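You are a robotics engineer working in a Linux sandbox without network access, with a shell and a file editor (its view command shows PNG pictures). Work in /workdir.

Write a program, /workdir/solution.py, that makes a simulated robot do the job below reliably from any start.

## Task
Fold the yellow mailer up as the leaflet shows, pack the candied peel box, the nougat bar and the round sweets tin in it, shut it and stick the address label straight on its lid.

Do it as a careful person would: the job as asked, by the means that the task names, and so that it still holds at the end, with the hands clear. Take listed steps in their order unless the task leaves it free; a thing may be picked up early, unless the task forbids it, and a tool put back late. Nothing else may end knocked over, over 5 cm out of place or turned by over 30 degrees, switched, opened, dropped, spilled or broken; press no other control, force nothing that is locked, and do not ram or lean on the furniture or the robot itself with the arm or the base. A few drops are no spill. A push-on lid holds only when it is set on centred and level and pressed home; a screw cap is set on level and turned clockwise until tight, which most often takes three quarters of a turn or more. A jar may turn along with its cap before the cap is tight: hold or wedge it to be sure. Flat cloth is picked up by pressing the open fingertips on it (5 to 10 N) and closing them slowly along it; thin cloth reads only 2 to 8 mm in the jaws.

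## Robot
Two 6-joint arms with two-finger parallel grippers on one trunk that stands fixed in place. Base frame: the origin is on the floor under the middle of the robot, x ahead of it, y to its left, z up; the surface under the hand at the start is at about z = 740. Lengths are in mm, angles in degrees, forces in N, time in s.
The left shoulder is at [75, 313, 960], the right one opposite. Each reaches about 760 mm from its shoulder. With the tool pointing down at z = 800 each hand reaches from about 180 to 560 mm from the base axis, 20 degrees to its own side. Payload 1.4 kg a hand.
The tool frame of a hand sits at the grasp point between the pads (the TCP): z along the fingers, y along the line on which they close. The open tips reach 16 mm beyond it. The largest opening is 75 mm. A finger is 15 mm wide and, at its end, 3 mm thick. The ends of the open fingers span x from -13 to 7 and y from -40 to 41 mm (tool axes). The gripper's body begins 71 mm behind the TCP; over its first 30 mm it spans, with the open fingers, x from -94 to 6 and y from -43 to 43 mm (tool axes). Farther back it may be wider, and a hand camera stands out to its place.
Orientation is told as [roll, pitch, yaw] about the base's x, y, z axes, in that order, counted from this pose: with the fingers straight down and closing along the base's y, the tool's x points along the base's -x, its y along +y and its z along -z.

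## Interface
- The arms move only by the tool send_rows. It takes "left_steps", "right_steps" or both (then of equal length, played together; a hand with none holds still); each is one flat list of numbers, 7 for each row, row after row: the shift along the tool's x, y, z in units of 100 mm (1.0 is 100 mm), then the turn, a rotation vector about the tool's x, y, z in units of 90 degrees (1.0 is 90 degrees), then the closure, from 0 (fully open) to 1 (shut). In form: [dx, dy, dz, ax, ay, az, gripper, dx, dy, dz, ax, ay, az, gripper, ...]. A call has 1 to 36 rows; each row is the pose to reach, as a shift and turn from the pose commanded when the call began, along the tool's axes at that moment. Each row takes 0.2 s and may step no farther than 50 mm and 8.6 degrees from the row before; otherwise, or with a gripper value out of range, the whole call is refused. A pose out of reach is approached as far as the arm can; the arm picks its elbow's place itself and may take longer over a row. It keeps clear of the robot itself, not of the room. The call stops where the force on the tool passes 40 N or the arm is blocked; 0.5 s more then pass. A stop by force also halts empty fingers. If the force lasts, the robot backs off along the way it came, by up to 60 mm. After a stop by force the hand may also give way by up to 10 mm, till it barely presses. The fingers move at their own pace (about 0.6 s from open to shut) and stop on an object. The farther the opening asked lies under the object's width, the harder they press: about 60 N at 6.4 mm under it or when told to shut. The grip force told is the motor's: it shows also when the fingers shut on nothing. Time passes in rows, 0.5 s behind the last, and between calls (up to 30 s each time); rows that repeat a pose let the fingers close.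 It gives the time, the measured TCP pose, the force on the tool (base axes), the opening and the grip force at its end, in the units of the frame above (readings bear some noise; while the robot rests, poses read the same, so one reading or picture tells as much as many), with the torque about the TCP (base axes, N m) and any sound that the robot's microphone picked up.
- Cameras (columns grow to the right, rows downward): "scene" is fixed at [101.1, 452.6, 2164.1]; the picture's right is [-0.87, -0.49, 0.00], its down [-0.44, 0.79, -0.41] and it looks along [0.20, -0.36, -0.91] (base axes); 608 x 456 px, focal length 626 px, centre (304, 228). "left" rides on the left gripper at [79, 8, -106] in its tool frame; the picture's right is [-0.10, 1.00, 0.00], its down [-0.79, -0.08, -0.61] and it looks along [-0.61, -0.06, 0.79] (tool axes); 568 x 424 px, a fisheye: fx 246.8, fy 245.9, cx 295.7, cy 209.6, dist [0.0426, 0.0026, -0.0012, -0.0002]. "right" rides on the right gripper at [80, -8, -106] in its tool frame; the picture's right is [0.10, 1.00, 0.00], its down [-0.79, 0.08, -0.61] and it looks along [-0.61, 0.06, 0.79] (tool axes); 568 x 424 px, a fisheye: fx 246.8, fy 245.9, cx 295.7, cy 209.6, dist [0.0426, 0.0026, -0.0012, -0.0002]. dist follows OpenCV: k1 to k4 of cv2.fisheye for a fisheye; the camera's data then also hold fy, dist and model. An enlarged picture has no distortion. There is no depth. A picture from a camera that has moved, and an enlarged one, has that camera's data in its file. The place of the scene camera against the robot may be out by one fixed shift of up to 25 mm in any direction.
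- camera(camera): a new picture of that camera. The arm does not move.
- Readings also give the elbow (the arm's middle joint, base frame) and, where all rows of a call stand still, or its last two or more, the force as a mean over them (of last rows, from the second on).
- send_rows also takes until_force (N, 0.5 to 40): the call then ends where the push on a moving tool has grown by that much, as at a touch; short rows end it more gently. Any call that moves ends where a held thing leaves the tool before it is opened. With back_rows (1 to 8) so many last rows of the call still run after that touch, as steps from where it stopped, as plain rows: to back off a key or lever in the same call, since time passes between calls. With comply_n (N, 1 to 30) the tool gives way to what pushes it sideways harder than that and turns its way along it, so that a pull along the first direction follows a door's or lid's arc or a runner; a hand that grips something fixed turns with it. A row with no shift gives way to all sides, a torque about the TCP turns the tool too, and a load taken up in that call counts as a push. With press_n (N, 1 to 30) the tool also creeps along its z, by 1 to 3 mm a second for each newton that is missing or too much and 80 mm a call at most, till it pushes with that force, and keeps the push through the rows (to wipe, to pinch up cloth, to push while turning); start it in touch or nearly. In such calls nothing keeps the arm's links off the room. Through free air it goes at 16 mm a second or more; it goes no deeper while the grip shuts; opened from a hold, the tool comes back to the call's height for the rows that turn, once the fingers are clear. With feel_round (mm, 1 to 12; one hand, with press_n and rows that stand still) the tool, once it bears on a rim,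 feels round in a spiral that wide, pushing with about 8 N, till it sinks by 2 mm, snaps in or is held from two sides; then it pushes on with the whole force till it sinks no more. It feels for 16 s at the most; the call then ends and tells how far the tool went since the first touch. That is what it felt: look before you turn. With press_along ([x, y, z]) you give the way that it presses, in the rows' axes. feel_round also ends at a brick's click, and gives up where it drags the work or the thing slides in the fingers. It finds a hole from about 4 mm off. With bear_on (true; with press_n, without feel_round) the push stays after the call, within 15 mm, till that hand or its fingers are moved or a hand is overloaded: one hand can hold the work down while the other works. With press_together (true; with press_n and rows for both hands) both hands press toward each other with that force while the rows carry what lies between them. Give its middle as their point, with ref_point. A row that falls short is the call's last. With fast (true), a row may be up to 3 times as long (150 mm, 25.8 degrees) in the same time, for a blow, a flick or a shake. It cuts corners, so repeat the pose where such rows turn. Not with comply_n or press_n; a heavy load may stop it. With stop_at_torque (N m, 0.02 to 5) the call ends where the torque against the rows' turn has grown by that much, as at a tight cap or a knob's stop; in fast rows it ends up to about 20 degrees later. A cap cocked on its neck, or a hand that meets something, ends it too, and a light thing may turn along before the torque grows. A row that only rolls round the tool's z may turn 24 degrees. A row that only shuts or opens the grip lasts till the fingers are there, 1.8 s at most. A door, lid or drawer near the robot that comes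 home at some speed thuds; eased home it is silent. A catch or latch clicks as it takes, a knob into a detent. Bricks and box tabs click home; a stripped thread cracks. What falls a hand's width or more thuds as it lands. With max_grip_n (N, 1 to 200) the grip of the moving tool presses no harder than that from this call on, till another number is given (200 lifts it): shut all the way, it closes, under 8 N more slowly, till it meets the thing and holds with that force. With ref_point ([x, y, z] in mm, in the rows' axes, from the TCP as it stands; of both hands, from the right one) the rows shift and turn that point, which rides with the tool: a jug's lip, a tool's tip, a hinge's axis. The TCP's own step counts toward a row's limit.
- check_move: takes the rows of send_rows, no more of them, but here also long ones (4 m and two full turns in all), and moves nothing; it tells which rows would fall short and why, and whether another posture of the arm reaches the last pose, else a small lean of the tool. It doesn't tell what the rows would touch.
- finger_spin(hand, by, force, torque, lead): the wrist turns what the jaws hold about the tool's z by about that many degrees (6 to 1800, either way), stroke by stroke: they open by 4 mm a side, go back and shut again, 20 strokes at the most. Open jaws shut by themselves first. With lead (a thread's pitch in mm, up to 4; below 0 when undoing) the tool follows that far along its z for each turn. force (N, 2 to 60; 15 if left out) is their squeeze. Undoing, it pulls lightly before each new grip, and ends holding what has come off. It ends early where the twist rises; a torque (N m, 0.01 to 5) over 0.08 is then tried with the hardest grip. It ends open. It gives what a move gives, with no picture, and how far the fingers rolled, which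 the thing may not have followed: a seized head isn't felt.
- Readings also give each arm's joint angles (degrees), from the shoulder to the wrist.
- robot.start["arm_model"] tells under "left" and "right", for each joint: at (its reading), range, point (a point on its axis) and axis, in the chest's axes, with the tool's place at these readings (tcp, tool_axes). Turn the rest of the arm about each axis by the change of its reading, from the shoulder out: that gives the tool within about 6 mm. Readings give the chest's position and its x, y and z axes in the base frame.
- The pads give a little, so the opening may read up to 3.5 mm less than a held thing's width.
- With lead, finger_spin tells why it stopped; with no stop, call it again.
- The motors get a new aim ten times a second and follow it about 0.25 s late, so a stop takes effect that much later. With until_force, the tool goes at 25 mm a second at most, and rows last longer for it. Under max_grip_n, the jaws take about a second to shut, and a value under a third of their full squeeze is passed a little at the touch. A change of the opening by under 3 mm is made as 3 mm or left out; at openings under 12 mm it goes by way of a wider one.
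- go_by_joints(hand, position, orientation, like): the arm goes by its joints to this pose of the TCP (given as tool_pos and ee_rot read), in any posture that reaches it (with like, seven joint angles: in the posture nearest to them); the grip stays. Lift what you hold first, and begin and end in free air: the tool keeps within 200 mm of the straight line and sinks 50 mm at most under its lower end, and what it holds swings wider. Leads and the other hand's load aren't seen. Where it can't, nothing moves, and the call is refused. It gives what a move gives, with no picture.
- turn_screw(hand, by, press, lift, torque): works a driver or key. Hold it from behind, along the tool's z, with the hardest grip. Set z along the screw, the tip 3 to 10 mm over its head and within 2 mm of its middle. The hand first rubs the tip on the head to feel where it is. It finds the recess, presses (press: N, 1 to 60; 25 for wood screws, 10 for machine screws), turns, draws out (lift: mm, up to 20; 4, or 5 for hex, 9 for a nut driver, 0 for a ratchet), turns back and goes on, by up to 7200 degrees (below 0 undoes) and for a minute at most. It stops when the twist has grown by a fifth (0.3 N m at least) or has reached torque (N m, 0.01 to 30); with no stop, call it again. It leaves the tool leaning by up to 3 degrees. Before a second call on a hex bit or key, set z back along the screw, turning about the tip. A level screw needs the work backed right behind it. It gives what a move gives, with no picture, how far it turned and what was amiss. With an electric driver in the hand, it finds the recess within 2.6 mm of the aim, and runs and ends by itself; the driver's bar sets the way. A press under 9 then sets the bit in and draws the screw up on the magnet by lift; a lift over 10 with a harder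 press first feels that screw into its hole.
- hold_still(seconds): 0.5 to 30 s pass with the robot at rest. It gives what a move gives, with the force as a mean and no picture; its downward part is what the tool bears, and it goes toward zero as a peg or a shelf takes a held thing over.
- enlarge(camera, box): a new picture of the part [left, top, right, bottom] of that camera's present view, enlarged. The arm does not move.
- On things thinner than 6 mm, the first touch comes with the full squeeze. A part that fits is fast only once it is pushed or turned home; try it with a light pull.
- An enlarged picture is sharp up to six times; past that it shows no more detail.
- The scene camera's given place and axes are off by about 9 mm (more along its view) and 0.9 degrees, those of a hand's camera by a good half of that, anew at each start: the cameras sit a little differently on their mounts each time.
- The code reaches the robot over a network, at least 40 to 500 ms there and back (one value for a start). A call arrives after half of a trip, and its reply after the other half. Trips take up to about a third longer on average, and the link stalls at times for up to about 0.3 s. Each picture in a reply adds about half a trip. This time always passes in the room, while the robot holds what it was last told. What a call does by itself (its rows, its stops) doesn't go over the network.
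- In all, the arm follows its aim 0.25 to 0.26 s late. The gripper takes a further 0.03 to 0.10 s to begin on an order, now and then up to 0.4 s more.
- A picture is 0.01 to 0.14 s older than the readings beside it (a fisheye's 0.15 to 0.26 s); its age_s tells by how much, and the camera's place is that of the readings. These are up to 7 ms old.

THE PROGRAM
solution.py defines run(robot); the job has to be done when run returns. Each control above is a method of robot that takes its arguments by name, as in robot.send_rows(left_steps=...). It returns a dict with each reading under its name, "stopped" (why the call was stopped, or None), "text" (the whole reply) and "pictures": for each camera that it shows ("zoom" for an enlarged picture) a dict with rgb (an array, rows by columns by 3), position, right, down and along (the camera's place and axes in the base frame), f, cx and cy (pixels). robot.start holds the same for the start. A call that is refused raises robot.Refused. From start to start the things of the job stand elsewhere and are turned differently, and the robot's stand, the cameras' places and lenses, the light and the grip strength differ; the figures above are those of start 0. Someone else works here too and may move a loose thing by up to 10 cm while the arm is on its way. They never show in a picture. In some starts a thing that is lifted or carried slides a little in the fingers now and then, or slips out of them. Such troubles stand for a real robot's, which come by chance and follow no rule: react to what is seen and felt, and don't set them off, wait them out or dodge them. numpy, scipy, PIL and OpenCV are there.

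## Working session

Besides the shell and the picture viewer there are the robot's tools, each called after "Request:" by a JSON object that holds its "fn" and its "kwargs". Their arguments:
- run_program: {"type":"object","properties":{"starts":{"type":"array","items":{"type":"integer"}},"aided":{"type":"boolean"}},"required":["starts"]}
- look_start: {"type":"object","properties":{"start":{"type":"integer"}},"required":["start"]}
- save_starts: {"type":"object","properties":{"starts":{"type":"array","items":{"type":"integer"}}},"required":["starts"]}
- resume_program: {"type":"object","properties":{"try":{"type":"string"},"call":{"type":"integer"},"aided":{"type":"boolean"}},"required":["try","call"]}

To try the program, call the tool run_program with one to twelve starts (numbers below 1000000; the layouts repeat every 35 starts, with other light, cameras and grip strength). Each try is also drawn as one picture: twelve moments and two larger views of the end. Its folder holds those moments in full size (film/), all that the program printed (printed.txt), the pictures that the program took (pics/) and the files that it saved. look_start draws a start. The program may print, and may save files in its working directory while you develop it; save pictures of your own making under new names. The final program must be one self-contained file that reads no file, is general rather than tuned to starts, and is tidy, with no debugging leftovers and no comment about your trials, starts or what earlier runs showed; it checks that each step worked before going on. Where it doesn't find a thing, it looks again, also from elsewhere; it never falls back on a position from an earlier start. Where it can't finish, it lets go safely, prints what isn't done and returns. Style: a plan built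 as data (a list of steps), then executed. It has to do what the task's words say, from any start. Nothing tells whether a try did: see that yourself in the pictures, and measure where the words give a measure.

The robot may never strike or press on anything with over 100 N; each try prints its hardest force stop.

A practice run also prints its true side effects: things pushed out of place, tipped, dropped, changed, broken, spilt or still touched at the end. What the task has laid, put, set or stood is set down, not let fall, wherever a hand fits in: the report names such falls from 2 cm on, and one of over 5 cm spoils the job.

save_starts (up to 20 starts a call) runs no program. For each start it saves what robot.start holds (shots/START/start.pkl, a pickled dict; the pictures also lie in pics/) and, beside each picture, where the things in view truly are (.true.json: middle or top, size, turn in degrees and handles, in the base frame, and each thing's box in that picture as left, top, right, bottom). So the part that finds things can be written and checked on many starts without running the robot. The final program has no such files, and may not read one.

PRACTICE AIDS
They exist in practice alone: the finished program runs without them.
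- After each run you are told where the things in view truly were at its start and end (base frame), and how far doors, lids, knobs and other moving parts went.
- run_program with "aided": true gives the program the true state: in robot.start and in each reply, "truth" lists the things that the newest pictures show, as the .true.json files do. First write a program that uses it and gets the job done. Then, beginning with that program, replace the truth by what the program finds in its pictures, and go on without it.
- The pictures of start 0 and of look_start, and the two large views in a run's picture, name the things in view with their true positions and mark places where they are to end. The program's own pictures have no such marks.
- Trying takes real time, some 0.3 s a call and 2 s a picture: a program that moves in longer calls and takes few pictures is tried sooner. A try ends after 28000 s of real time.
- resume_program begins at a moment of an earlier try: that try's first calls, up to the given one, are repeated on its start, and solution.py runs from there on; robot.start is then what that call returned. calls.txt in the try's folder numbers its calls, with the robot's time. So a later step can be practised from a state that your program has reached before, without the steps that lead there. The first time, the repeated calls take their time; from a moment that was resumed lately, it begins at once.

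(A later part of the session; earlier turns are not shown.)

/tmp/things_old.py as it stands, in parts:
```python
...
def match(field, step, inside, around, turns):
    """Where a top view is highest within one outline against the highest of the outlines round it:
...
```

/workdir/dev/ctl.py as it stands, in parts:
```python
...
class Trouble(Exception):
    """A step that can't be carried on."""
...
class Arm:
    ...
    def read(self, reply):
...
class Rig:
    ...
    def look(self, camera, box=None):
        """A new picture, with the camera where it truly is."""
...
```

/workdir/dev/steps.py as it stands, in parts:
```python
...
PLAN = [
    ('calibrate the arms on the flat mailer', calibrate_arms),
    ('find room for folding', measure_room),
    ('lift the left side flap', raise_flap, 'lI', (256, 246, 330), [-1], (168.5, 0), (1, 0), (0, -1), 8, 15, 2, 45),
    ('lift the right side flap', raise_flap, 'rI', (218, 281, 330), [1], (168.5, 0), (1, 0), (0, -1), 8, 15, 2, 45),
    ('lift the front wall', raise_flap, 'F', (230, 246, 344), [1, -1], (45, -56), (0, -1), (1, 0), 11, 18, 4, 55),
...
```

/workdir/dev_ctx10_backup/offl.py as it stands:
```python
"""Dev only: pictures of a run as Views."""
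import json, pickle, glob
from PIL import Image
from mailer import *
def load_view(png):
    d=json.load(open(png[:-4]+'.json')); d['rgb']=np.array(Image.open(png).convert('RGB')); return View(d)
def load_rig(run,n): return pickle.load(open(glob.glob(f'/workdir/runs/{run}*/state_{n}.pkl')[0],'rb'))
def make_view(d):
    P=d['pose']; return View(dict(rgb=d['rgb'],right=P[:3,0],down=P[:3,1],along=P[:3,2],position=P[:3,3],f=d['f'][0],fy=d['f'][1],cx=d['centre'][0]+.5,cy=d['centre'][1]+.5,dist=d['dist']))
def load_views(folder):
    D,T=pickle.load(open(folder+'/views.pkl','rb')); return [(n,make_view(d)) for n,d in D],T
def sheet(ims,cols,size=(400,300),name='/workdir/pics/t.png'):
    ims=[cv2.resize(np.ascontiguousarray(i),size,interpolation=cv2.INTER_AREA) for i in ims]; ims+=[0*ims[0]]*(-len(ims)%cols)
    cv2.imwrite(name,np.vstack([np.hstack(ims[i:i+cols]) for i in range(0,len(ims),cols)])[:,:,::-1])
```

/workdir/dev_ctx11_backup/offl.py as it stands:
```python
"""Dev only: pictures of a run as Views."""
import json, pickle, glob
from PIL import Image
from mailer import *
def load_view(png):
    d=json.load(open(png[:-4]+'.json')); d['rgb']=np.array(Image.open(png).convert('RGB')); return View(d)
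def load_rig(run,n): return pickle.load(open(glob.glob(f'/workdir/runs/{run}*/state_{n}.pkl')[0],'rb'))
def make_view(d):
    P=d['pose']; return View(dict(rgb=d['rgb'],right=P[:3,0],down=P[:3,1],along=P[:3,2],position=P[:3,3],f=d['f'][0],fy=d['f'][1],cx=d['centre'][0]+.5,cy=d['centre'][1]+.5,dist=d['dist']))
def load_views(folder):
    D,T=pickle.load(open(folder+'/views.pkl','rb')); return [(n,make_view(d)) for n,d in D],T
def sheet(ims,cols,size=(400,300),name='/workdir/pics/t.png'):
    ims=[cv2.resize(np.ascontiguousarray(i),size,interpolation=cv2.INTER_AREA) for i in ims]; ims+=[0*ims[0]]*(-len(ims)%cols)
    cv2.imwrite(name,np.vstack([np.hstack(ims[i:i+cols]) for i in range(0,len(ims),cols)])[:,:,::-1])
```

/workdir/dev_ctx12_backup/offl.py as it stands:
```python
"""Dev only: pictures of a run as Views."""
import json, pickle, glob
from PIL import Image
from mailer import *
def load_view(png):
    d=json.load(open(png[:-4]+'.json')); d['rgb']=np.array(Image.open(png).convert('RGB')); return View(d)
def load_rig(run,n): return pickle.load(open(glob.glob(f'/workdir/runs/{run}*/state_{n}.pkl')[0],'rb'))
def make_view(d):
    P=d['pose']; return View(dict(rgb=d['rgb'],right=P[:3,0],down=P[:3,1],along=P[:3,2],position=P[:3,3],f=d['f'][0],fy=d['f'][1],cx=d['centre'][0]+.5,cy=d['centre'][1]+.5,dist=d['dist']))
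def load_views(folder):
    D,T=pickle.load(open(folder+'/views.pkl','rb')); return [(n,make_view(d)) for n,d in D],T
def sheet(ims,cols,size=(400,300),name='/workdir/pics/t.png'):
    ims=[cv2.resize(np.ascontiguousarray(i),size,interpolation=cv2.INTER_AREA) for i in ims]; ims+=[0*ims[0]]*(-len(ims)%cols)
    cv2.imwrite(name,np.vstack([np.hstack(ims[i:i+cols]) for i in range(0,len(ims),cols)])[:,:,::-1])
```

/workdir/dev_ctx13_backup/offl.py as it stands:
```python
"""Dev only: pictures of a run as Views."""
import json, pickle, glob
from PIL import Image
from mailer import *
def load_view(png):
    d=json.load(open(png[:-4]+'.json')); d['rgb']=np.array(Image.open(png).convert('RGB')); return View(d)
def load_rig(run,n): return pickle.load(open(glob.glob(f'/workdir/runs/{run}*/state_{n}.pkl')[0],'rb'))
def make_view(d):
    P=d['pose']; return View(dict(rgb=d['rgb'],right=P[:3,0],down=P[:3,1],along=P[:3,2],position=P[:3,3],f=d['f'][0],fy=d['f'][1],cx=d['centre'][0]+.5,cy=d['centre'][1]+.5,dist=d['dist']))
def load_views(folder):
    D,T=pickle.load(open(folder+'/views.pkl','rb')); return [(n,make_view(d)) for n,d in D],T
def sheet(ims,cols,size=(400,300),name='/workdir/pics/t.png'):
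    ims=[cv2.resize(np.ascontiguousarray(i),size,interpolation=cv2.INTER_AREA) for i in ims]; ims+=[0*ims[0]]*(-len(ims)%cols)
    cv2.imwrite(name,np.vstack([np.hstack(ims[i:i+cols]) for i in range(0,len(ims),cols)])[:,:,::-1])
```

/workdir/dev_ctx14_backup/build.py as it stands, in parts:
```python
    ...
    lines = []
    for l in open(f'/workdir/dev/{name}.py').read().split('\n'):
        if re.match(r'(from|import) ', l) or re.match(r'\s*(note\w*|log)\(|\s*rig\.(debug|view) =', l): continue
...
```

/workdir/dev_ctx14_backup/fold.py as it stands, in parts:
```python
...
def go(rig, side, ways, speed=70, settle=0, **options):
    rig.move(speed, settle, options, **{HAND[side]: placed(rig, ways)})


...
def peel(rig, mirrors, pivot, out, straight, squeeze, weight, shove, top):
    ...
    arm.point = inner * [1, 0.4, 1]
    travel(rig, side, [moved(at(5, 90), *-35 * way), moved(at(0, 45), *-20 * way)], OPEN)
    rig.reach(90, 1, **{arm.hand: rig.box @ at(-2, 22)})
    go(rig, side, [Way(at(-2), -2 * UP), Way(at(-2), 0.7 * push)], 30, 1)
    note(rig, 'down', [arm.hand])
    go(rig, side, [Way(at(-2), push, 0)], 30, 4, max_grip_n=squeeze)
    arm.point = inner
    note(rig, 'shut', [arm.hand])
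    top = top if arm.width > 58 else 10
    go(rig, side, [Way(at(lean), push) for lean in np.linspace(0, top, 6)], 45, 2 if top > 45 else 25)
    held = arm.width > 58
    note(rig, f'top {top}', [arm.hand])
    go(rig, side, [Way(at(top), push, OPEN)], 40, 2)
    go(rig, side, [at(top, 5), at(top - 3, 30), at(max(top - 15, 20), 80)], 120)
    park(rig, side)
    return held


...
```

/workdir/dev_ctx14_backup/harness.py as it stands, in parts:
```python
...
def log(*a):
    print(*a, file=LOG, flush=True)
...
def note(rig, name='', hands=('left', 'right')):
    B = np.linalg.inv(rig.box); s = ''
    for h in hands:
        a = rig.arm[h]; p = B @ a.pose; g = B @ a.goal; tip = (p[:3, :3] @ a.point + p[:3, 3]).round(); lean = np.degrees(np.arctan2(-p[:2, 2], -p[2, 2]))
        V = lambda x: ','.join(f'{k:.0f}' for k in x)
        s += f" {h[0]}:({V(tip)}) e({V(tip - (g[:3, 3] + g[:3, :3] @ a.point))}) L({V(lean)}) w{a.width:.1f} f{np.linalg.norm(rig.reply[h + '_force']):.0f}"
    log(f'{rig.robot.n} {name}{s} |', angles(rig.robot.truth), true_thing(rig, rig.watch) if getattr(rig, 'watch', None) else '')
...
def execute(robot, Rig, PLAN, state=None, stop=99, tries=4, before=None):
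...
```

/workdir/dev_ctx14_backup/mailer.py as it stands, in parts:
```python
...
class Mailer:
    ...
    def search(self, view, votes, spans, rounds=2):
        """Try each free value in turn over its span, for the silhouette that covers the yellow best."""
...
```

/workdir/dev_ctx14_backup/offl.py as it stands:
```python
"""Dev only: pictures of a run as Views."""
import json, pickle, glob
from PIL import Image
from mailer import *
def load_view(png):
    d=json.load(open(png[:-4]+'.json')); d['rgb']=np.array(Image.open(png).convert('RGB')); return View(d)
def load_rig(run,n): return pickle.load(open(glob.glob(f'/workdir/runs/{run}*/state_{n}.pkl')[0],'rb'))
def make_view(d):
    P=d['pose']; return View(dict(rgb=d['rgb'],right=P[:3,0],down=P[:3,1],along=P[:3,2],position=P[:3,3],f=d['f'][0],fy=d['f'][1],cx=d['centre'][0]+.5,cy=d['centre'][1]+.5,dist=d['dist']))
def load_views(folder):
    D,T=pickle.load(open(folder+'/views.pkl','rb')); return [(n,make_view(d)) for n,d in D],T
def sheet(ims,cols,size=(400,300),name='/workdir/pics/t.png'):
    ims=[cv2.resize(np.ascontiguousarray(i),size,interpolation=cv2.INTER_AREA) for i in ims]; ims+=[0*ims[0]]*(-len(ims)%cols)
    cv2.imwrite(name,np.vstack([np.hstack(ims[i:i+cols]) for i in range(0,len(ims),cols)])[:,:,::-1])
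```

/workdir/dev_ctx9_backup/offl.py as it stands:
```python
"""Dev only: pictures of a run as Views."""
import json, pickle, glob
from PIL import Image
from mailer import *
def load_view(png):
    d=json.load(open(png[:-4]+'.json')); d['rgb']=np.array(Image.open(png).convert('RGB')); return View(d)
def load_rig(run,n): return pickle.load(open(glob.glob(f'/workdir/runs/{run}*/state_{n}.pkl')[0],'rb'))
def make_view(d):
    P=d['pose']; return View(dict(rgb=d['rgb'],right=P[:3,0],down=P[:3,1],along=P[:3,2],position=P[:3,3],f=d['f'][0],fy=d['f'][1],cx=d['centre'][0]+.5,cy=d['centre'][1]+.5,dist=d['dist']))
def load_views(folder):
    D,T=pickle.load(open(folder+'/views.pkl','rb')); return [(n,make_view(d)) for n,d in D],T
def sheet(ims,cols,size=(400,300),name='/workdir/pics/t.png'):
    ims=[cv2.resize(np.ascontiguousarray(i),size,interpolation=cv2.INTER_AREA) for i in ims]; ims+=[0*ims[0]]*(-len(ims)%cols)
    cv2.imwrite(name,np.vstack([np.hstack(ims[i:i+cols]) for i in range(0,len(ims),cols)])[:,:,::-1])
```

```bash
cd /workdir; sed -n 70,155p dev/vis.py; ls runs/073_start39/pics | grep png | head -30 | tr '\n' ' '
```

```text
def find_edges(view, pose, X, N, reach):
    """Where yellow ends near each model point: pixels, image normals and which were found."""
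    px = view.project(X, pose)
    along = view.project(X + np.cross([0, 0, 1.], N), pose) - px
    n = np.c_[along[:, 1], -along[:, 0]]
    n /= np.linalg.norm(n, axis=1, keepdims=True) + 1e-9
    n *= np.sign(np.sum(n * (view.project(X + N, pose) - px), 1, keepdims=True))
    ts = np.arange(-reach - 3, reach + 3.01, 0.5)
    line = px[:, None] + ts[None, :, None] * n[:, None]
    y, v = view.sample(view.yellow, line), view.sample(view.bright, line)
    drop = (y[:, 4:-8] - y[:, 8:-4]) * (np.minimum(v[:, :-12], v[:, 12:]) > 0.45 * v[:, :-12].clip(90))
    k = np.argmax(drop, 1).clip(1, drop.shape[1] - 2)
    i = np.arange(len(k))
    a, b, c = drop[i, k - 1], drop[i, k], drop[i, k + 1]
    t = ts[k + 6] + 0.5 * np.clip((a - c) / (2 * np.minimum(a - 2 * b + c, -1e-6)), -1, 1)
    return px + t[:, None] * n, n, (b > 0.1) & (b >= np.maximum(a, c))


def fit_camera(view, T, reaches=(20, 10, 5, 3, 2)):
    """Camera pose that lays the flat blank at T over its picture."""
    X, N, _ = blank_samples()
    X, N = apply(T, X), N @ T[:3, :3].T
    pose = view.pose
    for reach in reaches:
        px, n, ok = find_edges(view, pose, X, N, reach)
        def errors(x):
            return np.r_[np.sum((view.project(X[ok], pose @ twist(x)) - px[ok]) * n[ok], 1), x * 0.003]
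        fit = least_squares(errors, np.zeros(6), loss='cauchy', f_scale=reach / 5, x_scale=[1, 1, 1, .2, .2, .2])
        pose = pose @ twist(fit.x)
    return pose, fit.fun[:-6], ok


TABLE = 740.


def flat_pose(x, y, yaw, z=TABLE):
    return rigid(rot([0, 0, 1], yaw), [x, y, z])


def top_view(view, image, T, half, step):
    """The picture as seen from straight above on the plane z = 0 of T; rows run along v, columns along u."""
    uu, vv = np.meshgrid(np.arange(-half[0], half[0] + 1e-6, step), np.arange(-half[1], half[1] + 1e-6, step))
    return view.sample(image, view.project(apply(T, np.stack([uu, vv, 0 * uu], -1))))


def find_blank(view):
    """Pose of the flat blank by its outline, and how well it matches (0 to 1)."""
    step, half, size = 5., 650, 330
    field = top_view(view, view.yellow * (view.bright > 60), flat_pose(400, 0, 0, TABLE + CARD), (half, half), step)
    field = np.clip(field, np.percentile(field[field > 0], 60), None).astype(np.float32)
    best = (-1, None)
    for yaw in range(0, 360, 3):
        shape = np.zeros((int(2 * size / step) + 1,) * 2, np.float32)
        corners = (OUTLINE @ rot([0, 0, 1], yaw)[:2, :2].T + size) / step
        cv2.fillPoly(shape, [np.round(corners * 16).astype(np.int32)], 1, shift=4)
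        rim = cv2.dilate(shape, np.ones((11, 11))) - shape
        score = cv2.matchTemplate(field, shape / shape.sum() - rim / rim.sum(), cv2.TM_CCORR)
        _, top, _, (i, j) = cv2.minMaxLoc(score)
        if top > best[0]:
            best = (top, flat_pose(400 - half + size + i * step, -half + size + j * step, yaw))
    return best[1], best[0]


def fingertips(view, tool, width):
    """The two fingertips in a hand camera's picture: model points (tool axes) and their pixels."""
    tips = np.array([[6, s * (width / 2 + 1), 16] for s in (-1, 1)])
    guess = view.project(apply(tool, tips))
    up = np.array([guess[1, 1] - guess[0, 1], guess[0, 0] - guess[1, 0]])
    up /= np.linalg.norm(up)
    dark = (view.bright < 0.42 * np.percentile(view.bright, 75)).astype(np.uint8)
    core = cv2.morphologyEx(dark, cv2.MORPH_OPEN, np.ones((7, 7)))
    count, labels = cv2.connectedComponents(core)
    found = []
    for tip, px in zip(tips, guess):
        i, j = np.round(view.project(apply(tool, tip + [-8, 0, -22]))).astype(int)
        near = labels[max(j - 40, 0):j + 40, max(i - 60, 0):i + 60]
        if not near.any():
            return None
        finger = (labels == np.bincount(near[near > 0]).argmax()).astype(np.uint8)
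        pts = np.argwhere(cv2.dilate(finger, np.ones((5, 5))) & dark)[:, ::-1].astype(float)
        height = pts @ up
        end = pts[height > height.max() - 3].mean(0)
        found.append(end + up * (height.max() - end @ up))
    found = np.array(found)
    return (tips, found) if np.abs(found - guess).max() < 70 else None
000_left.png 000_right.png 000_scene.png 002_scene.png 003_zoom.png 005_left.png 006_zoom.png 009_left.png 010_zoom.png 012_left.png 013_zoom.png 016_left.png 019_left.png 023_right.png 024_zoom.png 027_right.png 028_zoom.png 030_zoom.png 033_scene.png 034_zoom.png 036_left.png 037_zoom.png 040_left.png 041_zoom.png 043_left.png 044_zoom.png 047_left.png 050_left.png 054_right.png 055_zoom.png 
```

```bash
cd /workdir; python3 - <<'E'
import re,glob
for f in sorted(glob.glob('runs/0[567]*/log.txt')):
    L=open(f).read().split('\n')
    for i,l in enumerate(L):
        m=re.match(r'\d+ top (\d+) (\w):\((.*?)\).* w([\d.]+) f',l)
        if m and float(m[4])<62:
            sh=[x for x in L[i-3:i] if ' shut ' in x]; se=[x for x in L[i:i+4] if 'SEE' in x]
            print(f[5:-8],m[1],m[3],'shut',re.search(r' w([\d.]+)',sh[-1])[1] if sh else '','top',m[4],l.split('|')[1].strip()[-22:],'//',re.sub(r'box=\S+|x=\S+ y=\S+ yaw=\S+','',se[0])[8:] if se else '')
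E
grep -h "top [2-5]" runs/07*/log.txt | wc -l
```

```text
053_start0 30 -170,4,6 shut 54.0 top 54.0 ,-87,t0 lI=5.1 lT=-4.7 // 76/304  lI=11 | 
053_start1 55 169,0,5 shut 55.2 top 55.2 box=361,-77,-84,t0 // 68/305  rI=2 |  lI=13
053_start14 55 175,6,6 shut 24.6 top 24.6 box=371,-108,-89,t0 // 55/291  rI=1 | 
053_start4 50 -40,-60,4 shut 59.5 top 36.0 x=331,148,-94,t0 lI=20 // 52/279  F=-5 |  lI=21
053_start4 50 -46,-57,3 shut 62.0 top 61.5 x=337,148,-95,t0 lI=21 // 47/280  F=4 |  lI=21
053_start9 40 168,-3,7 shut 60.4 top 60.4 ox=353,47,-89,t0 rI=41 // 44/276  rI=12 |  lI=19 rI=13
061_start1 45 -171,-4,9 shut 67.5 top 56.5 x=349,-44,-94,t0 lI=48 // .87  lI=20 |  lI=24
069_start0 40 -168,1,9 shut 68.0 top 58.0 x=366,-68,-88,t0 lI=42 // .90  lI=19 |  lI=20
071_start17 45 153,-0,-16 shut 67.3 top 0.0 box=335,6,-89,t0 // .85  rI=1 |  lI=23
071_start8 45 171,-2,8 shut 68.2 top 60.2 x=339,-45,-91,t0 rI=48 // 0.86  rI=25 |  lI=22 rI=24
071_start8 10 35,-44,-25 shut 44.6 top 0.0 box=357,-97,-87,t15 // 0.00  F=-4 | 
072_start1 45 172,1,10 shut 65.0 top 54.5 x=358,-42,-90,t0 rI=47 // .95  rI=20 |  lI=23 rI=23
072_start18 45 -173,-7,10 shut 65.2 top 56.3 x=364,-13,-89,t0 lI=48 // .96  lI=23 |  lI=23
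072_start8 45 172,-1,9 shut 69.1 top 59.8 x=381,-46,-93,t0 rI=48 // .98  rI=25 |  lI=19 rI=24
073_start36 45 -172,-4,10 shut 68.0 top 54.2 x=356,-46,-90,t0 lI=48 // .98  lI=21 |  lI=23
073_start36 45 173,-4,10 shut 65.7 top 56.3 x=356,-48,-90,t0 rI=47 // .98  rI=22 |  lI=29 rI=23
073_start36 45 174,-4,12 shut 65.9 top 54.6 x=356,-52,-90,t0 rI=51 // 0.98  rI=26 |  lI=29 rI=26
073_start37 40 -148,5,-14 shut 67.3 top 0.0 box=338,-52,-91,t0 // .99  lI=5 | 
073_start40 45 -152,3,-13 shut 68.0 top 0.0 box=358,47,-92,t0 // .97  lI=-1 | 
073_start40 45 -153,2,-13 shut 64.6 top 0.0 box=351,47,-91,t0 // .97  lI=-1 | 
073_start40 45 -152,2,-13 shut 66.0 top 0.0 box=350,45,-94,t0 // 0.97  lI=-1 | 
073_start43 45 173,-5,10 shut 69.3 top 54.7 x=375,-48,-93,t0 rI=48 // 0.97  rI=33 |  lI=19 rI=24
073_start43 45 166,-1,4 shut 66.1 top 58.0 x=374,-50,-93,t0 rI=76 // 0.96  rI=12 |  lI=19 rI=42
073_start43 10 154,1,1 shut 56.0 top 2.9 71,-93,t0 rI=89 rT=7.4 // 0.96  rI=7 |  lI=19 rI=48
073_start43 45 153,5,-15 shut 62.1 top 2.7 61,-92,t0 rI=107 rT=22 // 0.96  rI=-14 |  lI=19 rI=61 rT=6.1
073_start49 45 171,-0,8 shut 69.3 top 56.3 x=361,-77,-93,t0 rI=47 // .97  rI=20 |  lI=19 rI=23
129
```

```bash
cd /workdir; python3 - <<'E'
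import sys; sys.path.insert(0,'/workdir/dev')
from offl import *
ims=[]
for s in (52,):
    v=load_view(f'runs/073_start{s}/pics/002_scene.png'); z=load_view(f'runs/073_start{s}/pics/003_zoom.png')
    ims+=[v.rgb,z.rgb,np.repeat((np.clip(z.yellow,0,1.2)*200).astype(np.uint8)[...,None],3,2)]
sheet(ims,3,(480,360))
E
```

```text
(no output)
```

View /workdir/pics/t.png

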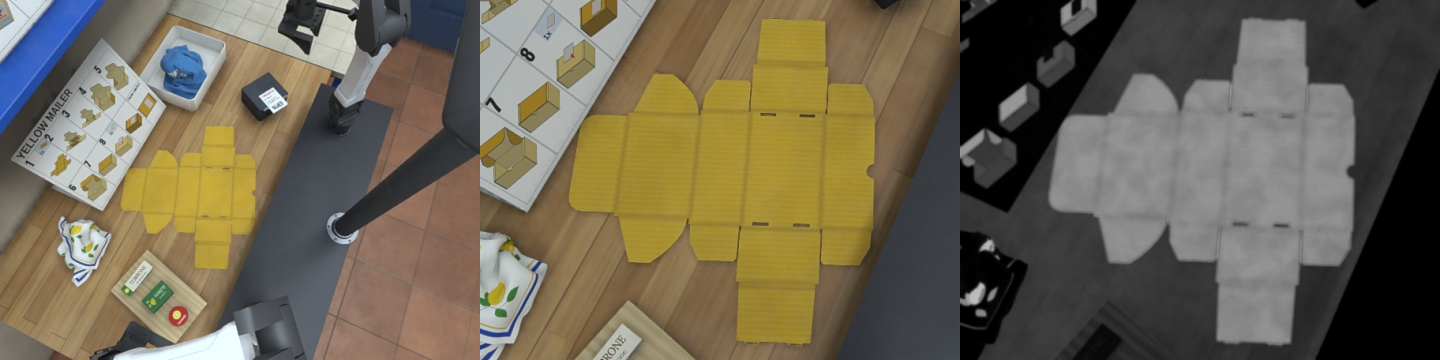

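```bash
cd /workdir; python3 - <<'E'
import sys; sys.path.insert(0,'/workdir/dev')
from offl import *
ims=[]
for s in (51,):
    v=load_view(f'runs/073_start{s}/pics/002_scene.png'); z=load_view(f'runs/073_start{s}/pics/003_zoom.png')
    ims+=[v.rgb,z.rgb,np.repeat((np.clip(z.yellow,0,1.2)*200).astype(np.uint8)[...,None],3,2)]
sheet(ims,3,(480,360))
E
grep -v "^  \(  \|File\)" runs/073_start51/log.txt | tail -26 | sed 's/| box.*=[0-9.-]* /|/' | cut -c1-170; grep SEE runs/073_start51/log.txt | cut -d' ' -f3 | tr '\n' ' '; ls runs/073_start51/pics | grep png | tail -8 | tr '\n' ' '
```

```text
344 THING find scene ts tin 0.08 542,678,766,11 | 389,-20,743-760,y-12,t0
346 THING find left ts tin 0.53 378,1,766,-146 | 389,-20,743-760,y-12,t0
348 THING find left ts tin -0.01 424,-12,766,12 | 389,-20,743-760,y-12,t0
FAILED Traceback (most recent call last):
ctl.Trouble: the round sweets tin is not to be seen

357 SEE 0.78 x=392 y=14 yaw=-90 |lfe=90
359 THING find scene ts tin 0.07 114,490,766,11 | 389,-20,743-760,y-12,t0
361 THING find scene ts tin 0.08 542,678,766,11 | 389,-20,743-760,y-12,t0
363 THING find left ts tin 0.53 377,2,766,-145 | 389,-20,743-760,y-12,t0
365 THING find left ts tin -0.01 422,-14,766,14 | 389,-20,743-760,y-12,t0
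FAILED Traceback (most recent call last):
ctl.Trouble: the round sweets tin is not to be seen

374 SEE 0.78 x=392 y=14 yaw=-90 |lfe=90
376 THING find scene ts tin 0.08 114,486,766,12 | 389,-20,743-760,y-12,t0
378 THING find scene ts tin 0.08 542,678,766,11 | 389,-20,743-760,y-12,t0
380 THING find left ts tin 0.51 380,1,766,173 | 389,-20,743-760,y-12,t0
382 THING find left ts tin -0.02 424,-10,766,18 | 389,-20,743-760,y-12,t0
FAILED Traceback (most recent call last):
ctl.Trouble: the round sweets tin is not to be seen

FAILED 17 Traceback (most recent call last):
ctl.Trouble: the round sweets tin is not to be seen

== stopped call 382 t=766.4 box=396,15,-89,t0
0.90 0.89 0.89 0.90 0.89 0.89 0.88 0.88 0.88 0.84 0.88 0.88 0.85 0.82 0.80 0.84 0.72 0.75 0.73 0.74 0.74 0.79 0.73 0.78 0.78 0.78 406_zoom.png 408_left.png 410_left.png 419_zoom.png 421_zoom.png 423_zoom.png 425_left.png 427_left.png 
```

View /workdir/pics/t.png

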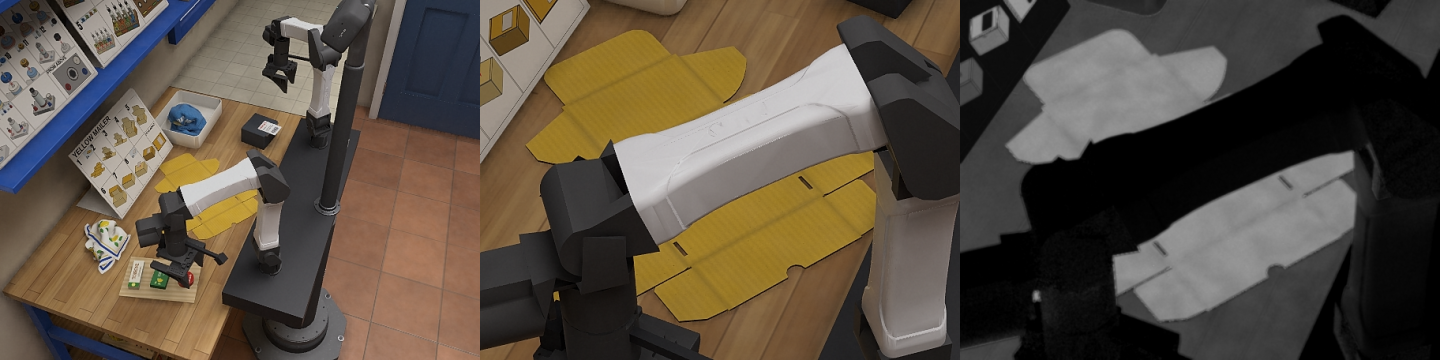

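```bash
cd /workdir; python3 - <<'E'
import sys,json,glob; sys.path.insert(0,'/workdir/dev')
import numpy as np
for s in list(range(20))+[35,36,37,39,40,43,44,49,51,52,53,54]:
    f=glob.glob(f'shots/{s}/pics/*scene.json') or glob.glob(f'runs/073_start{s}/pics/000_scene.json')
    d=json.load(open(f[0])); print(s,s%35,np.round(d['position']).astype(int),round(d['f']),end=' | ' if s%2==0 else '\n')
E
cat dev/kin.py | sed -n 1,87p | grep -n "def \|^[A-Z]"; grep -n "park_pose\|park(" dev/*.py | grep -v "^dev/\(dry\|plan\|base\|geo\|fake\)" | wc -l; sed -n 95,195p dev/mailer.py
```

```text
0 0 [ 101  453 2164] 626 | 1 1 [ 245  -58 1829] 473
2 2 [ 108  455 2152] 625 | 3 3 [ 218 -168 1753] 427
4 4 [ 180  117 1832] 460 | 5 5 [  41  135 2154] 626
6 6 [ 100  -16 1745] 529 | 7 7 [ 256    0 1831] 431
8 8 [  14  312 2138] 591 | 9 9 [ 229 -178 1782] 365
10 10 [ 183  160 1825] 408 | 11 11 [ 226  374 1794] 480
12 12 [ 208  258 1799] 405 | 13 13 [ 167  267 1828] 607
14 14 [ 276  103 1872] 481 | 15 15 [  40  138 2140] 626
16 16 [ 180   62 1841] 351 | 17 17 [  64  244 2121] 543
18 18 [ 186  -75 1810] 615 | 19 19 [ 125  257 1735] 386
35 0 [  82  436 2164] 626
36 1 [  94   65 2157] 609 | 37 2 [ 103  202 2161] 626
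39 4 [ 190  443 1776] 342
40 5 [ 234 -218 1790] 495 | 43 8 [ 303  280 1835] 361
44 9 [ 128  -36 1794] 455 | 49 14 [ 278  -70 1854] 495
51 16 [-144 1142 2088] 626
52 17 [ 143  293 1757] 422 | 53 18 [ 152  -56 1802] 520
54 19 [ 228  283 1759] 371 | 5:DOWN = np.diag([-1., 1., -1.])
6:SIDE = {'left': -1, 'right': 1}
7:LIMITS = np.array([[-148, 173], [-88, 118], [2, 175], [-88, 88], [2, 178], [-118, 118]], float)
10:def rot(axis, degrees):
15:def rpy2R(rpy):
19:def R2rpy(R):
23:def rigid(R=np.eye(3), p=(0, 0, 0)):
29:def twist(x):
34:def untwist(T):
38:def apply(T, X):
45:def arm_frames(hand, q):
60:def arm_joints(hand, T):
85:def joint_margin(hand, T):
28
        """Try each free value in turn over its span, for the silhouette that covers the yellow best."""
        small = cv2.resize(votes, None, fx=0.5, fy=0.5, interpolation=cv2.INTER_AREA)
        start = dict(self.state)
        for k in range(rounds):
            for name, span in spans.items():
                values = self.state.get(name, 0.) + np.linspace(-span, span, 13) / (1 + 2 * k)
                scores = [np.sum(small[:m.shape[0], :m.shape[1]] * m) - 6 * ((x - start.get(name, 0.)) / span) ** 2 for x in values
                          for m in [self.silhouette(view, {**self.state, name: x}, 0.5)]]
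                self.state[name] = values[np.argmax(scores)]

    def refine(self, view, votes, spans, reaches=(8, 4, 2)):
        """Lay the silhouette's rim on the yellow's edges."""
        names, start, eye = list(spans), dict(self.state), view.pose[:3, 3]
        usual, spread = np.array([start.get(n, 0.) for n in names]), np.array([spans[n] for n in names], float)
        for reach in reaches:
            X, D = self.rim(self.state, eye)
            px = view.project(X)
            along = view.project(X + D) - px
            n = np.c_[along[:, 1], -along[:, 0]] / (np.linalg.norm(along, axis=1, keepdims=True) + 1e-9)
            mask = self.silhouette(view, self.state).astype(np.float32)
            cover = view.sample(mask, px[:, None] + np.array([-7, -3, 3, 7])[None, :, None] * n[:, None])
            side = cover[:, :2].mean(1) - cover[:, 2:].mean(1)
            n *= np.sign(side)[:, None]
            ts = np.arange(-reach - 3, reach + 3.01, 0.5)
            line = px[:, None] + ts[None, :, None] * n[:, None]
            y, known = view.sample(view.yellow, line), view.sample(votes, line) != 0
            drop = y[:, 4:-8] - y[:, 8:-4]
            k = np.argmax(drop, 1).clip(1, drop.shape[1] - 2)
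            a, b, c = (drop[np.arange(len(k)), k + i] for i in (-1, 0, 1))
            edge = px + (ts[k + 6] + 0.5 * np.clip((a - c) / (2 * np.minimum(a - 2 * b + c, -1e-6)), -1, 1))[:, None] * n
            ok = (np.abs(side) > 0.9) & known[:, 0] & known[:, -1] & (b > 0.12) & (b >= np.maximum(a, c))

            def errors(x):
                at = view.project(self.rim({**start, **dict(zip(names, usual + spread * x))}, eye)[0][ok])
                return np.r_[np.sum((at - edge[ok]) * n[ok], 1), x * 0.7]
            now = (np.array([self.state.get(n, 0.) for n in names]) - usual) / spread
            fit = least_squares(lambda x: errors(x.clip(-1.4, 1.4)), now.clip(-1.3, 1.3), loss='cauchy', f_scale=reach / 3, max_nfev=5)
            self.state.update(zip(names, usual + spread * fit.x.clip(-1.4, 1.4)))


def bridge_flutes(view, near):
    """Paint over the card's cut edges where there is card on both sides of them."""
    size = int(2.6 * view.f[0] / np.linalg.norm(near - view.pose[:3, 3])) * 2 + 3
    view.yellow = cv2.morphologyEx(cv2.GaussianBlur(view.yellow, (0, 0), 0.6), cv2.MORPH_CLOSE, cv2.getStructuringElement(cv2.MORPH_ELLIPSE, (size, size)))


def yellow_votes(view, split):
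    """For each pixel: 1 where the card is, -1 where the table is, 0 for what may hide the card (dark, white or grey)."""
    smooth = cv2.GaussianBlur(view.rgb.astype(np.float32), (0, 0), 1.2)
    total = smooth.sum(2) + 30
    warm = (smooth[..., 0] - smooth[..., 2]) / total
    return np.where(view.yellow > split[0], 1, np.where((warm > split[1]) & (view.bright > split[2]), -1, 0)).astype(np.float32)


def colour_split(view, mailer):
    """Limits between the card, the table and the robot, from a picture in which the mailer's place is known."""
    mask = mailer.silhouette(view, mailer.state)
    inside = cv2.erode(mask, np.ones((7, 7))) > 0
    around = (cv2.dilate(mask, np.ones((31, 31))) > 0) & (cv2.dilate(mask, np.ones((9, 9))) == 0)
    r, g, b = np.median(view.rgb[around].astype(float), 0)
    return (np.median(view.yellow[inside]) + np.median(view.yellow[around])) / 2, 0.62 * (r - b) / (r + g + b + 30), 0.35 * r


def locate(rig, reach, spans):
    """Look for the mailer within `reach` of where it was; tells how well its silhouette and the yellow overlap."""
    box = rig.mailer
    view = rig.zoom(np.vstack(box.corners(box.state)), 6 + 0.45 * reach)
    bridge_flutes(view, box.pose[:3, 3])
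    votes = yellow_votes(view, rig.split)
    spans = {'x': reach, 'y': reach, 'yaw': 5 + reach / 4.5, **spans}
    box.search(view, votes, spans)
    box.refine(view, votes, spans)
    rig.view = view
    inside = box.silhouette(view, box.state) > 0
    return np.sum(inside & (votes > 0)) / max(np.sum(inside & (votes < 0) | (votes > 0)), 0.4 * inside.sum(), 1)


def thin_lines(view, width):
    """How strongly each pixel belongs to a line on the yellow that is no wider than this."""
    size = int(width * view.f[0] / (view.pose[2, 3] - TABLE)) * 2 + 3
    return cv2.morphologyEx(view.yellow, cv2.MORPH_BLACKHAT, np.ones((size, size)))


def ear_is_in(view, state, ear):
    """Whether the cut top edge of an ear shows where it lies when folded in, rather than where it sticks out."""
    wall, _, _, outline = PANELS[ear]
    edge = np.vstack([np.linspace(outline[5], outline[4], 9)[2:], np.linspace(outline[4], outline[3], 9)[1:]])
    edge = np.c_[edge, np.full(len(edge), CARD / 2)]
    lines = np.minimum(cv2.GaussianBlur(thin_lines(view, 2.6), (0, 0), 1.2), 0.3)
    shifts = np.array([[(x, y, 0)] for x in (-2, 0, 2) for y in (-2, 0, 2)])
    out, folded = (max(view.sample(lines, view.project(apply(Mailer.frames({**state, wall: lean, ear: angle})[ear], edge) + shifts)).mean(1).max()
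                       for angle in angles for lean in range(52, 95, 3)) for angles in (range(-8, 41, 4), range(64, 121, 4)))
    log('ear', ear, out, folded)
    return out < max(0.75 * folded, 0.06)


def table_edge(view, blank):
    """How far from the robot the table begins: where it grows brightest on the way to the blank."""
    xs, ys = blank[0, 3] + np.arange(-215, -90, 2), blank[1, 3] + np.arange(-340, 341, 8)
    green = np.log(view.sample(view.rgb[..., 1].astype(np.float32), view.project([[(x, y, TABLE) for y in ys] for x in xs])) + 10)
    return xs[np.argmax(np.median(green[4:] - green[:-4], 1)) + 2]
```

```bash
cd /workdir; for s in 073_start40 073_start37 071_start17; do echo $s; sed -n '/^== 1 /,/^== 3 /p' runs/$s/log.txt | grep " down \| shut \| top \|!" | cut -c1-130; done; python3 - <<'E'
import re,glob
import numpy as np
rows=[]
for f in sorted(glob.glob('runs/0[67]*/log.txt')):
    txt=open(f).read()
    if '== 1 find' not in txt: continue
    for k in (2,3,4,5):
        m=re.search(rf'== {k-1} .*?(== {k} |== stopped)',txt,re.S)
        if m:
            for d,s,t in re.findall(r' down .* L\((-?\d+),.*\n(?:.*!.*\n)*.* shut .* w([\d.]+).*\n(?:.*!.*\n)*.* top .* w([\d.]+)',m[0]):
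                rows.append((k,float(s),float(t)))
R=np.array(rows)
for k in (2,3,4,5):
    r=R[R[:,0]==k]; print(k,len(r),'fail',(r[:,2]<45).sum(),'shut',np.percentile(r[:,1],[0,10,50,90,100]),'top',np.percentile(r[r[:,2]>45,2],[0,10,50,90]))
E
```

```text
073_start40
61 down l:(-193,-2,5) e(-1,-2,3) L(-2,0) w74.8 f16 | box=358,41,-92,t0 
62 shut l:(-167,-2,6) e(1,-2,3) L(-2,0) w68.0 f21 | box=358,43,-92,t0 
64 top 45 l:(-152,3,-13) e(16,3,-16) L(41,-0) w0.0 f12 | box=358,47,-92,t0 
82 down l:(-193,-3,5) e(-1,-3,3) L(-2,1) w74.5 f14 | box=351,40,-91,t0 
83 shut l:(-168,-3,6) e(0,-3,3) L(-2,1) w64.6 f20 | box=351,43,-91,t0 
85 top 45 l:(-153,2,-13) e(16,2,-16) L(41,0) w0.0 f11 | box=351,47,-91,t0 
102 down l:(-191,-3,5) e(1,-3,3) L(-2,0) w74.8 f15 | box=349,38,-93,t0 
103 shut l:(-167,-3,6) e(1,-3,3) L(-2,0) w66.0 f21 | box=349,41,-93,t0 
105 top 45 l:(-152,2,-13) e(17,2,-16) L(42,-0) w0.0 f13 | box=350,45,-94,t0 
124 down l:(-192,-1,5) e(-0,-1,3) L(-2,0) w74.5 f14 | box=348,40,-92,t0 
125 shut l:(-167,-1,6) e(1,-1,3) L(-2,0) w67.7 f20 | box=348,42,-92,t0 
127 top 45 l:(-170,-0,11) e(-2,-0,8) L(45,1) w62.6 f20 | box=348,42,-92,t0 lI=46 
138 down r:(191,-2,2) e(-1,-2,0) L(2,0) w74.8 f11 | box=348,42,-92,t0 
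139 shut r:(166,-1,4) e(-2,-1,1) L(2,0) w70.0 f18 | box=348,42,-92,t0 
141 top 40 r:(167,-5,4) e(-2,-5,1) L(-40,1) w66.6 f17 | box=348,43,-92,t0 rI=42 
073_start37
61 down l:(-193,-0,4) e(-1,0,2) L(-2,0) w74.8 f13 | box=338,-57,-91,t0 
62 shut l:(-166,0,6) e(2,0,3) L(-3,0) w67.3 f21 | box=338,-56,-91,t0 
64 top 40 l:(-148,5,-14) e(20,5,-17) L(36,-1) w0.0 f10 | box=338,-52,-91,t0 
75 down l:(-190,4,4) e(2,4,2) L(-2,-1) w74.8 f12 | box=338,-53,-91,t0 
76 shut l:(-164,4,6) e(4,4,3) L(-3,-1) w68.5 f18 | box=338,-52,-91,t0 
78 top 40 l:(-168,4,5) e(0,4,2) L(39,-0) w67.7 f17 | box=338,-52,-91,t0 lI=40 
87 down r:(194,-2,5) e(2,-2,3) L(2,0) w74.8 f15 | box=338,-52,-91,t0 
88 shut r:(165,-2,8) e(-4,-2,5) L(4,0) w65.3 f22 | box=338,-52,-91,t0 
90 top 45 r:(165,-6,6) e(-3,-6,3) L(-44,2) w65.3 f18 | box=338,-52,-91,t0 rI=47 
071_start17
58 down l:(-193,-1,3) e(-1,-1,1) L(-2,0) w74.8 f12 | box=339,-5,-84,t0 
59 shut l:(-167,-0,4) e(1,0,1) L(-2,0) w67.3 f19 | box=339,-4,-84,t0 
61 top 45 l:(-169,-4,7) e(-0,-4,4) L(45,2) w67.3 f17 | box=339,-4,-84,t0 lI=46 
78 down r:(193,-3,3) e(1,-3,1) L(2,0) w74.9 f13 | box=335,12,-90,t0 
79 shut r:(169,-4,4) e(1,-4,1) L(2,0) w67.3 f18 | box=334,9,-89,t0 
81 top 45 r:(153,-0,-16) e(-16,0,-19) L(-41,0) w0.0 f11 | box=335,6,-89,t0 
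101 down r:(192,-1,2) e(0,-1,0) L(2,0) w74.8 f14 | box=334,14,-88,t0 
102 shut r:(168,-1,3) e(-0,-1,0) L(2,0) w67.1 f18 | box=334,11,-88,t0 
104 top 45 r:(171,-1,5) e(2,-1,2) L(-45,0) w66.8 f18 | box=334,11,-88,t0 rI=46 
2 58 fail 4 shut [62.8  64.77 67.1  68.15 71.2 ] top [54.2  62.72 66.   67.3 ]
3 57 fail 3 shut [56.   63.92 66.4  69.14 71.5 ] top [54.5  58.54 65.7  67.3 ]
4 46 fail 0 shut [63.2  64.1  66.4  68.45 70.4 ] top [62.   63.9  66.   68.25]
5 46 fail 0 shut [67.5  68.45 70.2  71.95 73.6 ] top [64.9  65.1  65.25 65.5 ]
```

```bash
cd /workdir; grep "^== [01] " runs/073_start40/log.txt | cut -c1-70; cat > solution.py <<'E'
import sys; sys.path.insert(0,'/workdir/dev')
from steps import *
import fold, harness, inspect
from harness import execute, snap
src=inspect.getsource(fold.peel)
src=src.replace("    top = top if arm.width > 58 else 10\n","""    harness.FINE=True
    ims=[rig.look(arm.hand,[196,125,396,275]).rgb]
    for a in (0,2,4,6,9,12):
        go(rig, side, [Way(at(a), push)], 45, 1); note(rig, f'lean {a}', [arm.hand]); ims.append(rig.look(arm.hand,[196,125,396,275]).rgb)
    import offl; offl.sheet(ims[:6],3,(480,360),'peel.png')
    raise Trouble('end')
""")
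fold.harness=harness
exec(src,fold.__dict__)
import steps; steps.peel=fold.peel
def run(robot):
    execute(robot,Rig,PLAN,state=('073_start40',int(__import__('re').search(r'== 1 .*call (\d+)',open('/workdir/runs/073_start40/log.txt').read())[1])),stop=3,tries=1)
E
```

```text
== 0 calibrate the arms on the flat mailer call 39 t=73.1 box=391,70,-
== 1 find room for folding call 47 t=86.0 box=391,70,-109,t0
```

Request:
{"fn": "run_program", "kwargs": {"starts": [40], "aided": true}}

```text
start 40: the program ran to its end; ended at 24 s after 14 calls; force stops 0; side effects: none; picture: runs/074_start40/film.png
truly, at the start (base frame, mm): yellow mailer middle [391.0, 70.0, 741.0], turned -109.0 degrees; candied peel box middle [471.0, 428.0, 757.0], turned -22.0 degrees; yellow mailer inside top [395.0, 69.0, 743.0], turned -109.0 degrees; nougat bar middle [496.0, 504.0, 757.0], turned -15.0 degrees; round sweets tin middle [445.0, 352.0, 757.0], turned -18.0 degrees; address label middle [383.0, -334.0, 815.0], turned -84.0 degrees; label feeder middle [425.0, -329.0, 777.0], turned -84.0 degrees; order board middle [471.0, 428.0, 744.0], turned -18.0 degrees; yellow mailer left inner wall middle [459.0, 262.0, 741.0], turned to 0.0 degrees (shut 90.0, open 0.0); yellow mailer left front ear middle [343.0, 202.0, 741.0], turned to -0.0 degrees (shut 90.0, open 0.0); yellow mailer left wall top middle [446.0, 225.0, 741.0], turned to 0.0 degrees (shut 90.0, open 0.0); yellow mailer left outer wall middle [432.0, 188.0, 741.0], turned to -0.0 degrees (shut 90.0, open 0.0); yellow mailer right inner wall middle [323.0, -123.0, 741.0], turned to 0.0 degrees (shut 90.0, open 0.0); yellow mailer front wall middle [306.0, 100.0, 741.0], turned to 0.0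 degrees (shut 90.0, open 0.0); yellow mailer left back ear middle [511.0, 143.0, 741.0], turned to 0.0 degrees (shut 90.0, open 0.0); yellow mailer right wall top middle [336.0, -86.0, 741.0], turned to 0.0 degrees (shut 90.0, open 0.0)
truly, at the end (base frame, mm): yellow mailer middle [391.0, 70.0, 741.0], turned -109.0 degrees; candied peel box middle [471.0, 428.0, 757.0], turned -22.0 degrees; yellow mailer inside top [395.0, 69.0, 743.0], turned -109.0 degrees; nougat bar middle [496.0, 504.0, 757.0], turned -15.0 degrees; round sweets tin middle [445.0, 352.0, 757.0], turned -18.0 degrees; address label middle [383.0, -334.0, 815.0], turned -84.0 degrees; order board middle [471.0, 428.0, 744.0], turned -18.0 degrees; label feeder middle [425.0, -329.0, 777.0], turned -84.0 degrees; yellow mailer left front ear middle [343.0, 202.0, 741.0], turned to -0.0 degrees (shut 90.0, open 0.0); yellow mailer left inner wall middle [459.0, 262.0, 741.0], turned to 0.0 degrees (shut 90.0, open 0.0); yellow mailer left wall top middle [446.0, 225.0, 741.0], turned to 0.0 degrees (shut 90.0, open 0.0); yellow mailer left outer wall middle [432.0, 188.0, 741.0], turned to -0.0 degrees (shut 90.0, open 0.0); yellow mailer front wall middle [306.0, 100.0, 741.0], turned to 0.0 degrees (shut 90.0, open 0.0)
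truly, parts that move: yellow mailer left inner wall turns from 90 (shut) to 0 (open) degrees: 0 at the start, 0 to 0 on the way, 0 at the end; yellow mailer left front ear turns from 90 (shut) to 0 (open) degrees: -0 at the start, -0 to -0 on the way, -0 at the end; yellow mailer left wall top turns from 90 (shut) to 0 (open) degrees: 0 at the start, 0 to 0 on the way, 0 at the end; yellow mailer left outer wall turns from 90 (shut) to 0 (open) degrees: -0 at the start, -0 to -0 on the way, -0 at the end; yellow mailer right inner wall turns from 90 (shut) to 0 (open) degrees: 0 at the start, 0 to 0 on the way, 0 at the end; yellow mailer front wall turns from 90 (shut) to 0 (open) degrees: 0 at the start, 0 to 0 on the way, 0 at the end; yellow mailer left back ear turns from 90 (shut) to 0 (open) degrees: 0 at the start, 0 to 0 on the way, 0 at the end; yellow mailer right wall top turns from 90 (shut) to 0 (open) degrees: 0 at the start, 0 to 0 on the way, 0 at the end
stopped 2 Trouble('a hand met something in its way')
```

Request:
{"fn": "resume_program", "kwargs": {"try": "073_start40", "call": 47, "aided": true}}

```text
start 40: the program ran to its end; ended at 147 s after 39 calls; force stops 0; side effects: none; picture: runs/075_start40/film.png
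truly, at the start (base frame, mm): yellow mailer middle [391.0, 70.0, 741.0], turned -109.0 degrees; candied peel box middle [471.0, 428.0, 757.0], turned -22.0 degrees; yellow mailer inside top [395.0, 69.0, 743.0], turned -109.0 degrees; nougat bar middle [496.0, 504.0, 757.0], turned -15.0 degrees; round sweets tin middle [445.0, 352.0, 757.0], turned -18.0 degrees; address label middle [383.0, -334.0, 815.0], turned -84.0 degrees; label feeder middle [425.0, -329.0, 777.0], turned -84.0 degrees; order board middle [471.0, 428.0, 744.0], turned -18.0 degrees; yellow mailer left inner wall middle [459.0, 262.0, 741.0], turned to 0.0 degrees (shut 90.0, open 0.0); yellow mailer left front ear middle [343.0, 202.0, 741.0], turned to -0.0 degrees (shut 90.0, open 0.0); yellow mailer left wall top middle [446.0, 225.0, 741.0], turned to 0.0 degrees (shut 90.0, open 0.0); yellow mailer left outer wall middle [432.0, 188.0, 741.0], turned to -0.0 degrees (shut 90.0, open 0.0); yellow mailer right inner wall middle [323.0, -123.0, 741.0], turned to 0.0 degrees (shut 90.0, open 0.0); yellow mailer front wall middle [306.0, 100.0, 741.0], turned to 0.0 degrees (shut 90.0, open 0.0); yellow mailer left back ear middle [511.0, 143.0, 741.0], turned to 0.0 degrees (shut 90.0, open 0.0); yellow mailer right wall top middle [336.0, -86.0, 741.0], turned to 0.0 degrees (shut 90.0, open 0.0)
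truly, at the end (base frame, mm): yellow mailer middle [355.0, 41.0, 742.0], turned -91.0 degrees; candied peel box middle [471.0, 428.0, 757.0], turned -22.0 degrees; yellow mailer inside top [359.0, 41.0, 743.0], turned -91.0 degrees; nougat bar middle [496.0, 504.0, 757.0], turned -15.0 degrees; round sweets tin middle [445.0, 352.0, 757.0], turned -18.0 degrees; address label middle [383.0, -334.0, 815.0], turned -84.0 degrees; label feeder middle [425.0, -329.0, 777.0], turned -84.0 degrees; order board middle [471.0, 428.0, 744.0], turned -18.0 degrees; yellow mailer left inner wall middle [361.0, 245.0, 742.0], turned to 0.0 degrees (shut 90.0, open 0.0); yellow mailer left wall top middle [360.0, 206.0, 742.0], turned to -0.0 degrees (shut 90.0, open 0.0); yellow mailer left front ear middle [269.0, 152.0, 742.0], turned to 0.0 degrees (shut 90.0, open 0.0); yellow mailer left outer wall middle [359.0, 166.0, 742.0], turned to 0.0 degrees (shut 90.0, open 0.0); yellow mailer right inner wall middle [350.0, -163.0, 742.0], turned to 0.0 degrees (shut 90.0, open 0.0); yellow mailer right wall top middle [351.0, -124.0, 742.0], turned to 0.1 degrees (shut 90.0, open 0.0); yellow mailer left back ear middle [447.0, 148.0, 742.0], turned to 0.0 degrees (shut 90.0, open 0.0)
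truly, parts that move: yellow mailer left inner wall turns from 90 (shut) to 0 (open) degrees: 0 at the start, 0 to 11.7 on the way, 0 at the end; yellow mailer left front ear turns from 90 (shut) to 0 (open) degrees: -0 at the start, -0 to -0 on the way, 0 at the end; yellow mailer left wall top turns from 90 (shut) to 0 (open) degrees: 0 at the start, -0.5 to 0.5 on the way, -0 at the end; yellow mailer left outer wall turns from 90 (shut) to 0 (open) degrees: -0 at the start, -0 to 0.2 on the way, 0 at the end; yellow mailer right inner wall turns from 90 (shut) to 0 (open) degrees: 0 at the start, 0 to 0 on the way, 0 at the end; yellow mailer front wall turns from 90 (shut) to 0 (open) degrees: 0 at the start, 0 to 0 on the way, 0 at the end; yellow mailer left back ear turns from 90 (shut) to 0 (open) degrees: 0 at the start, 0 to 0 on the way, 0 at the end; yellow mailer right wall top turns from 90 (shut) to 0 (open) degrees: 0 at the start, 0 to 0.1 on the way, 0.1 at the end
stopped 2 Trouble('end')
```

```bash
cd /workdir; grep " down \| shut \| lean " runs/075_start40/log.txt | cut -c1-130; find runs/075_start40 -name peel.png
```

```text
63 down l:(-193,-1,4) e(-1,-1,2) L(-2,0) w74.8 f16 | box=356,41,-92,t0 
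64 shut l:(-168,-1,6) e(0,-1,3) L(-2,0) w68.3 f21 | box=356,44,-92,t0 
66 lean 0 l:(-166,-1,6) e(3,-1,3) L(-1,1) w62.9 f20 | box=356,44,-92,t0 
68 lean 2 l:(-166,-1,6) e(2,-1,3) L(1,1) w63.2 f20 | box=356,44,-92,t0 lI=2.1 
70 lean 4 l:(-167,-1,6) e(1,-1,3) L(3,1) w63.2 f20 | box=356,44,-92,t0 lI=4.1 
72 lean 6 l:(-167,-1,6) e(2,-1,3) L(5,1) w63.2 f20 | box=356,44,-92,t0 lI=6.0 
74 lean 9 l:(-167,-1,6) e(2,-1,3) L(8,1) w63.2 f19 | box=356,44,-92,t0 lI=9.0 
76 lean 12 l:(-168,-1,6) e(1,-1,3) L(11,1) w63.2 f20 | box=356,44,-92,t0 lI=11.7 
runs/075_start40/peel.png
```

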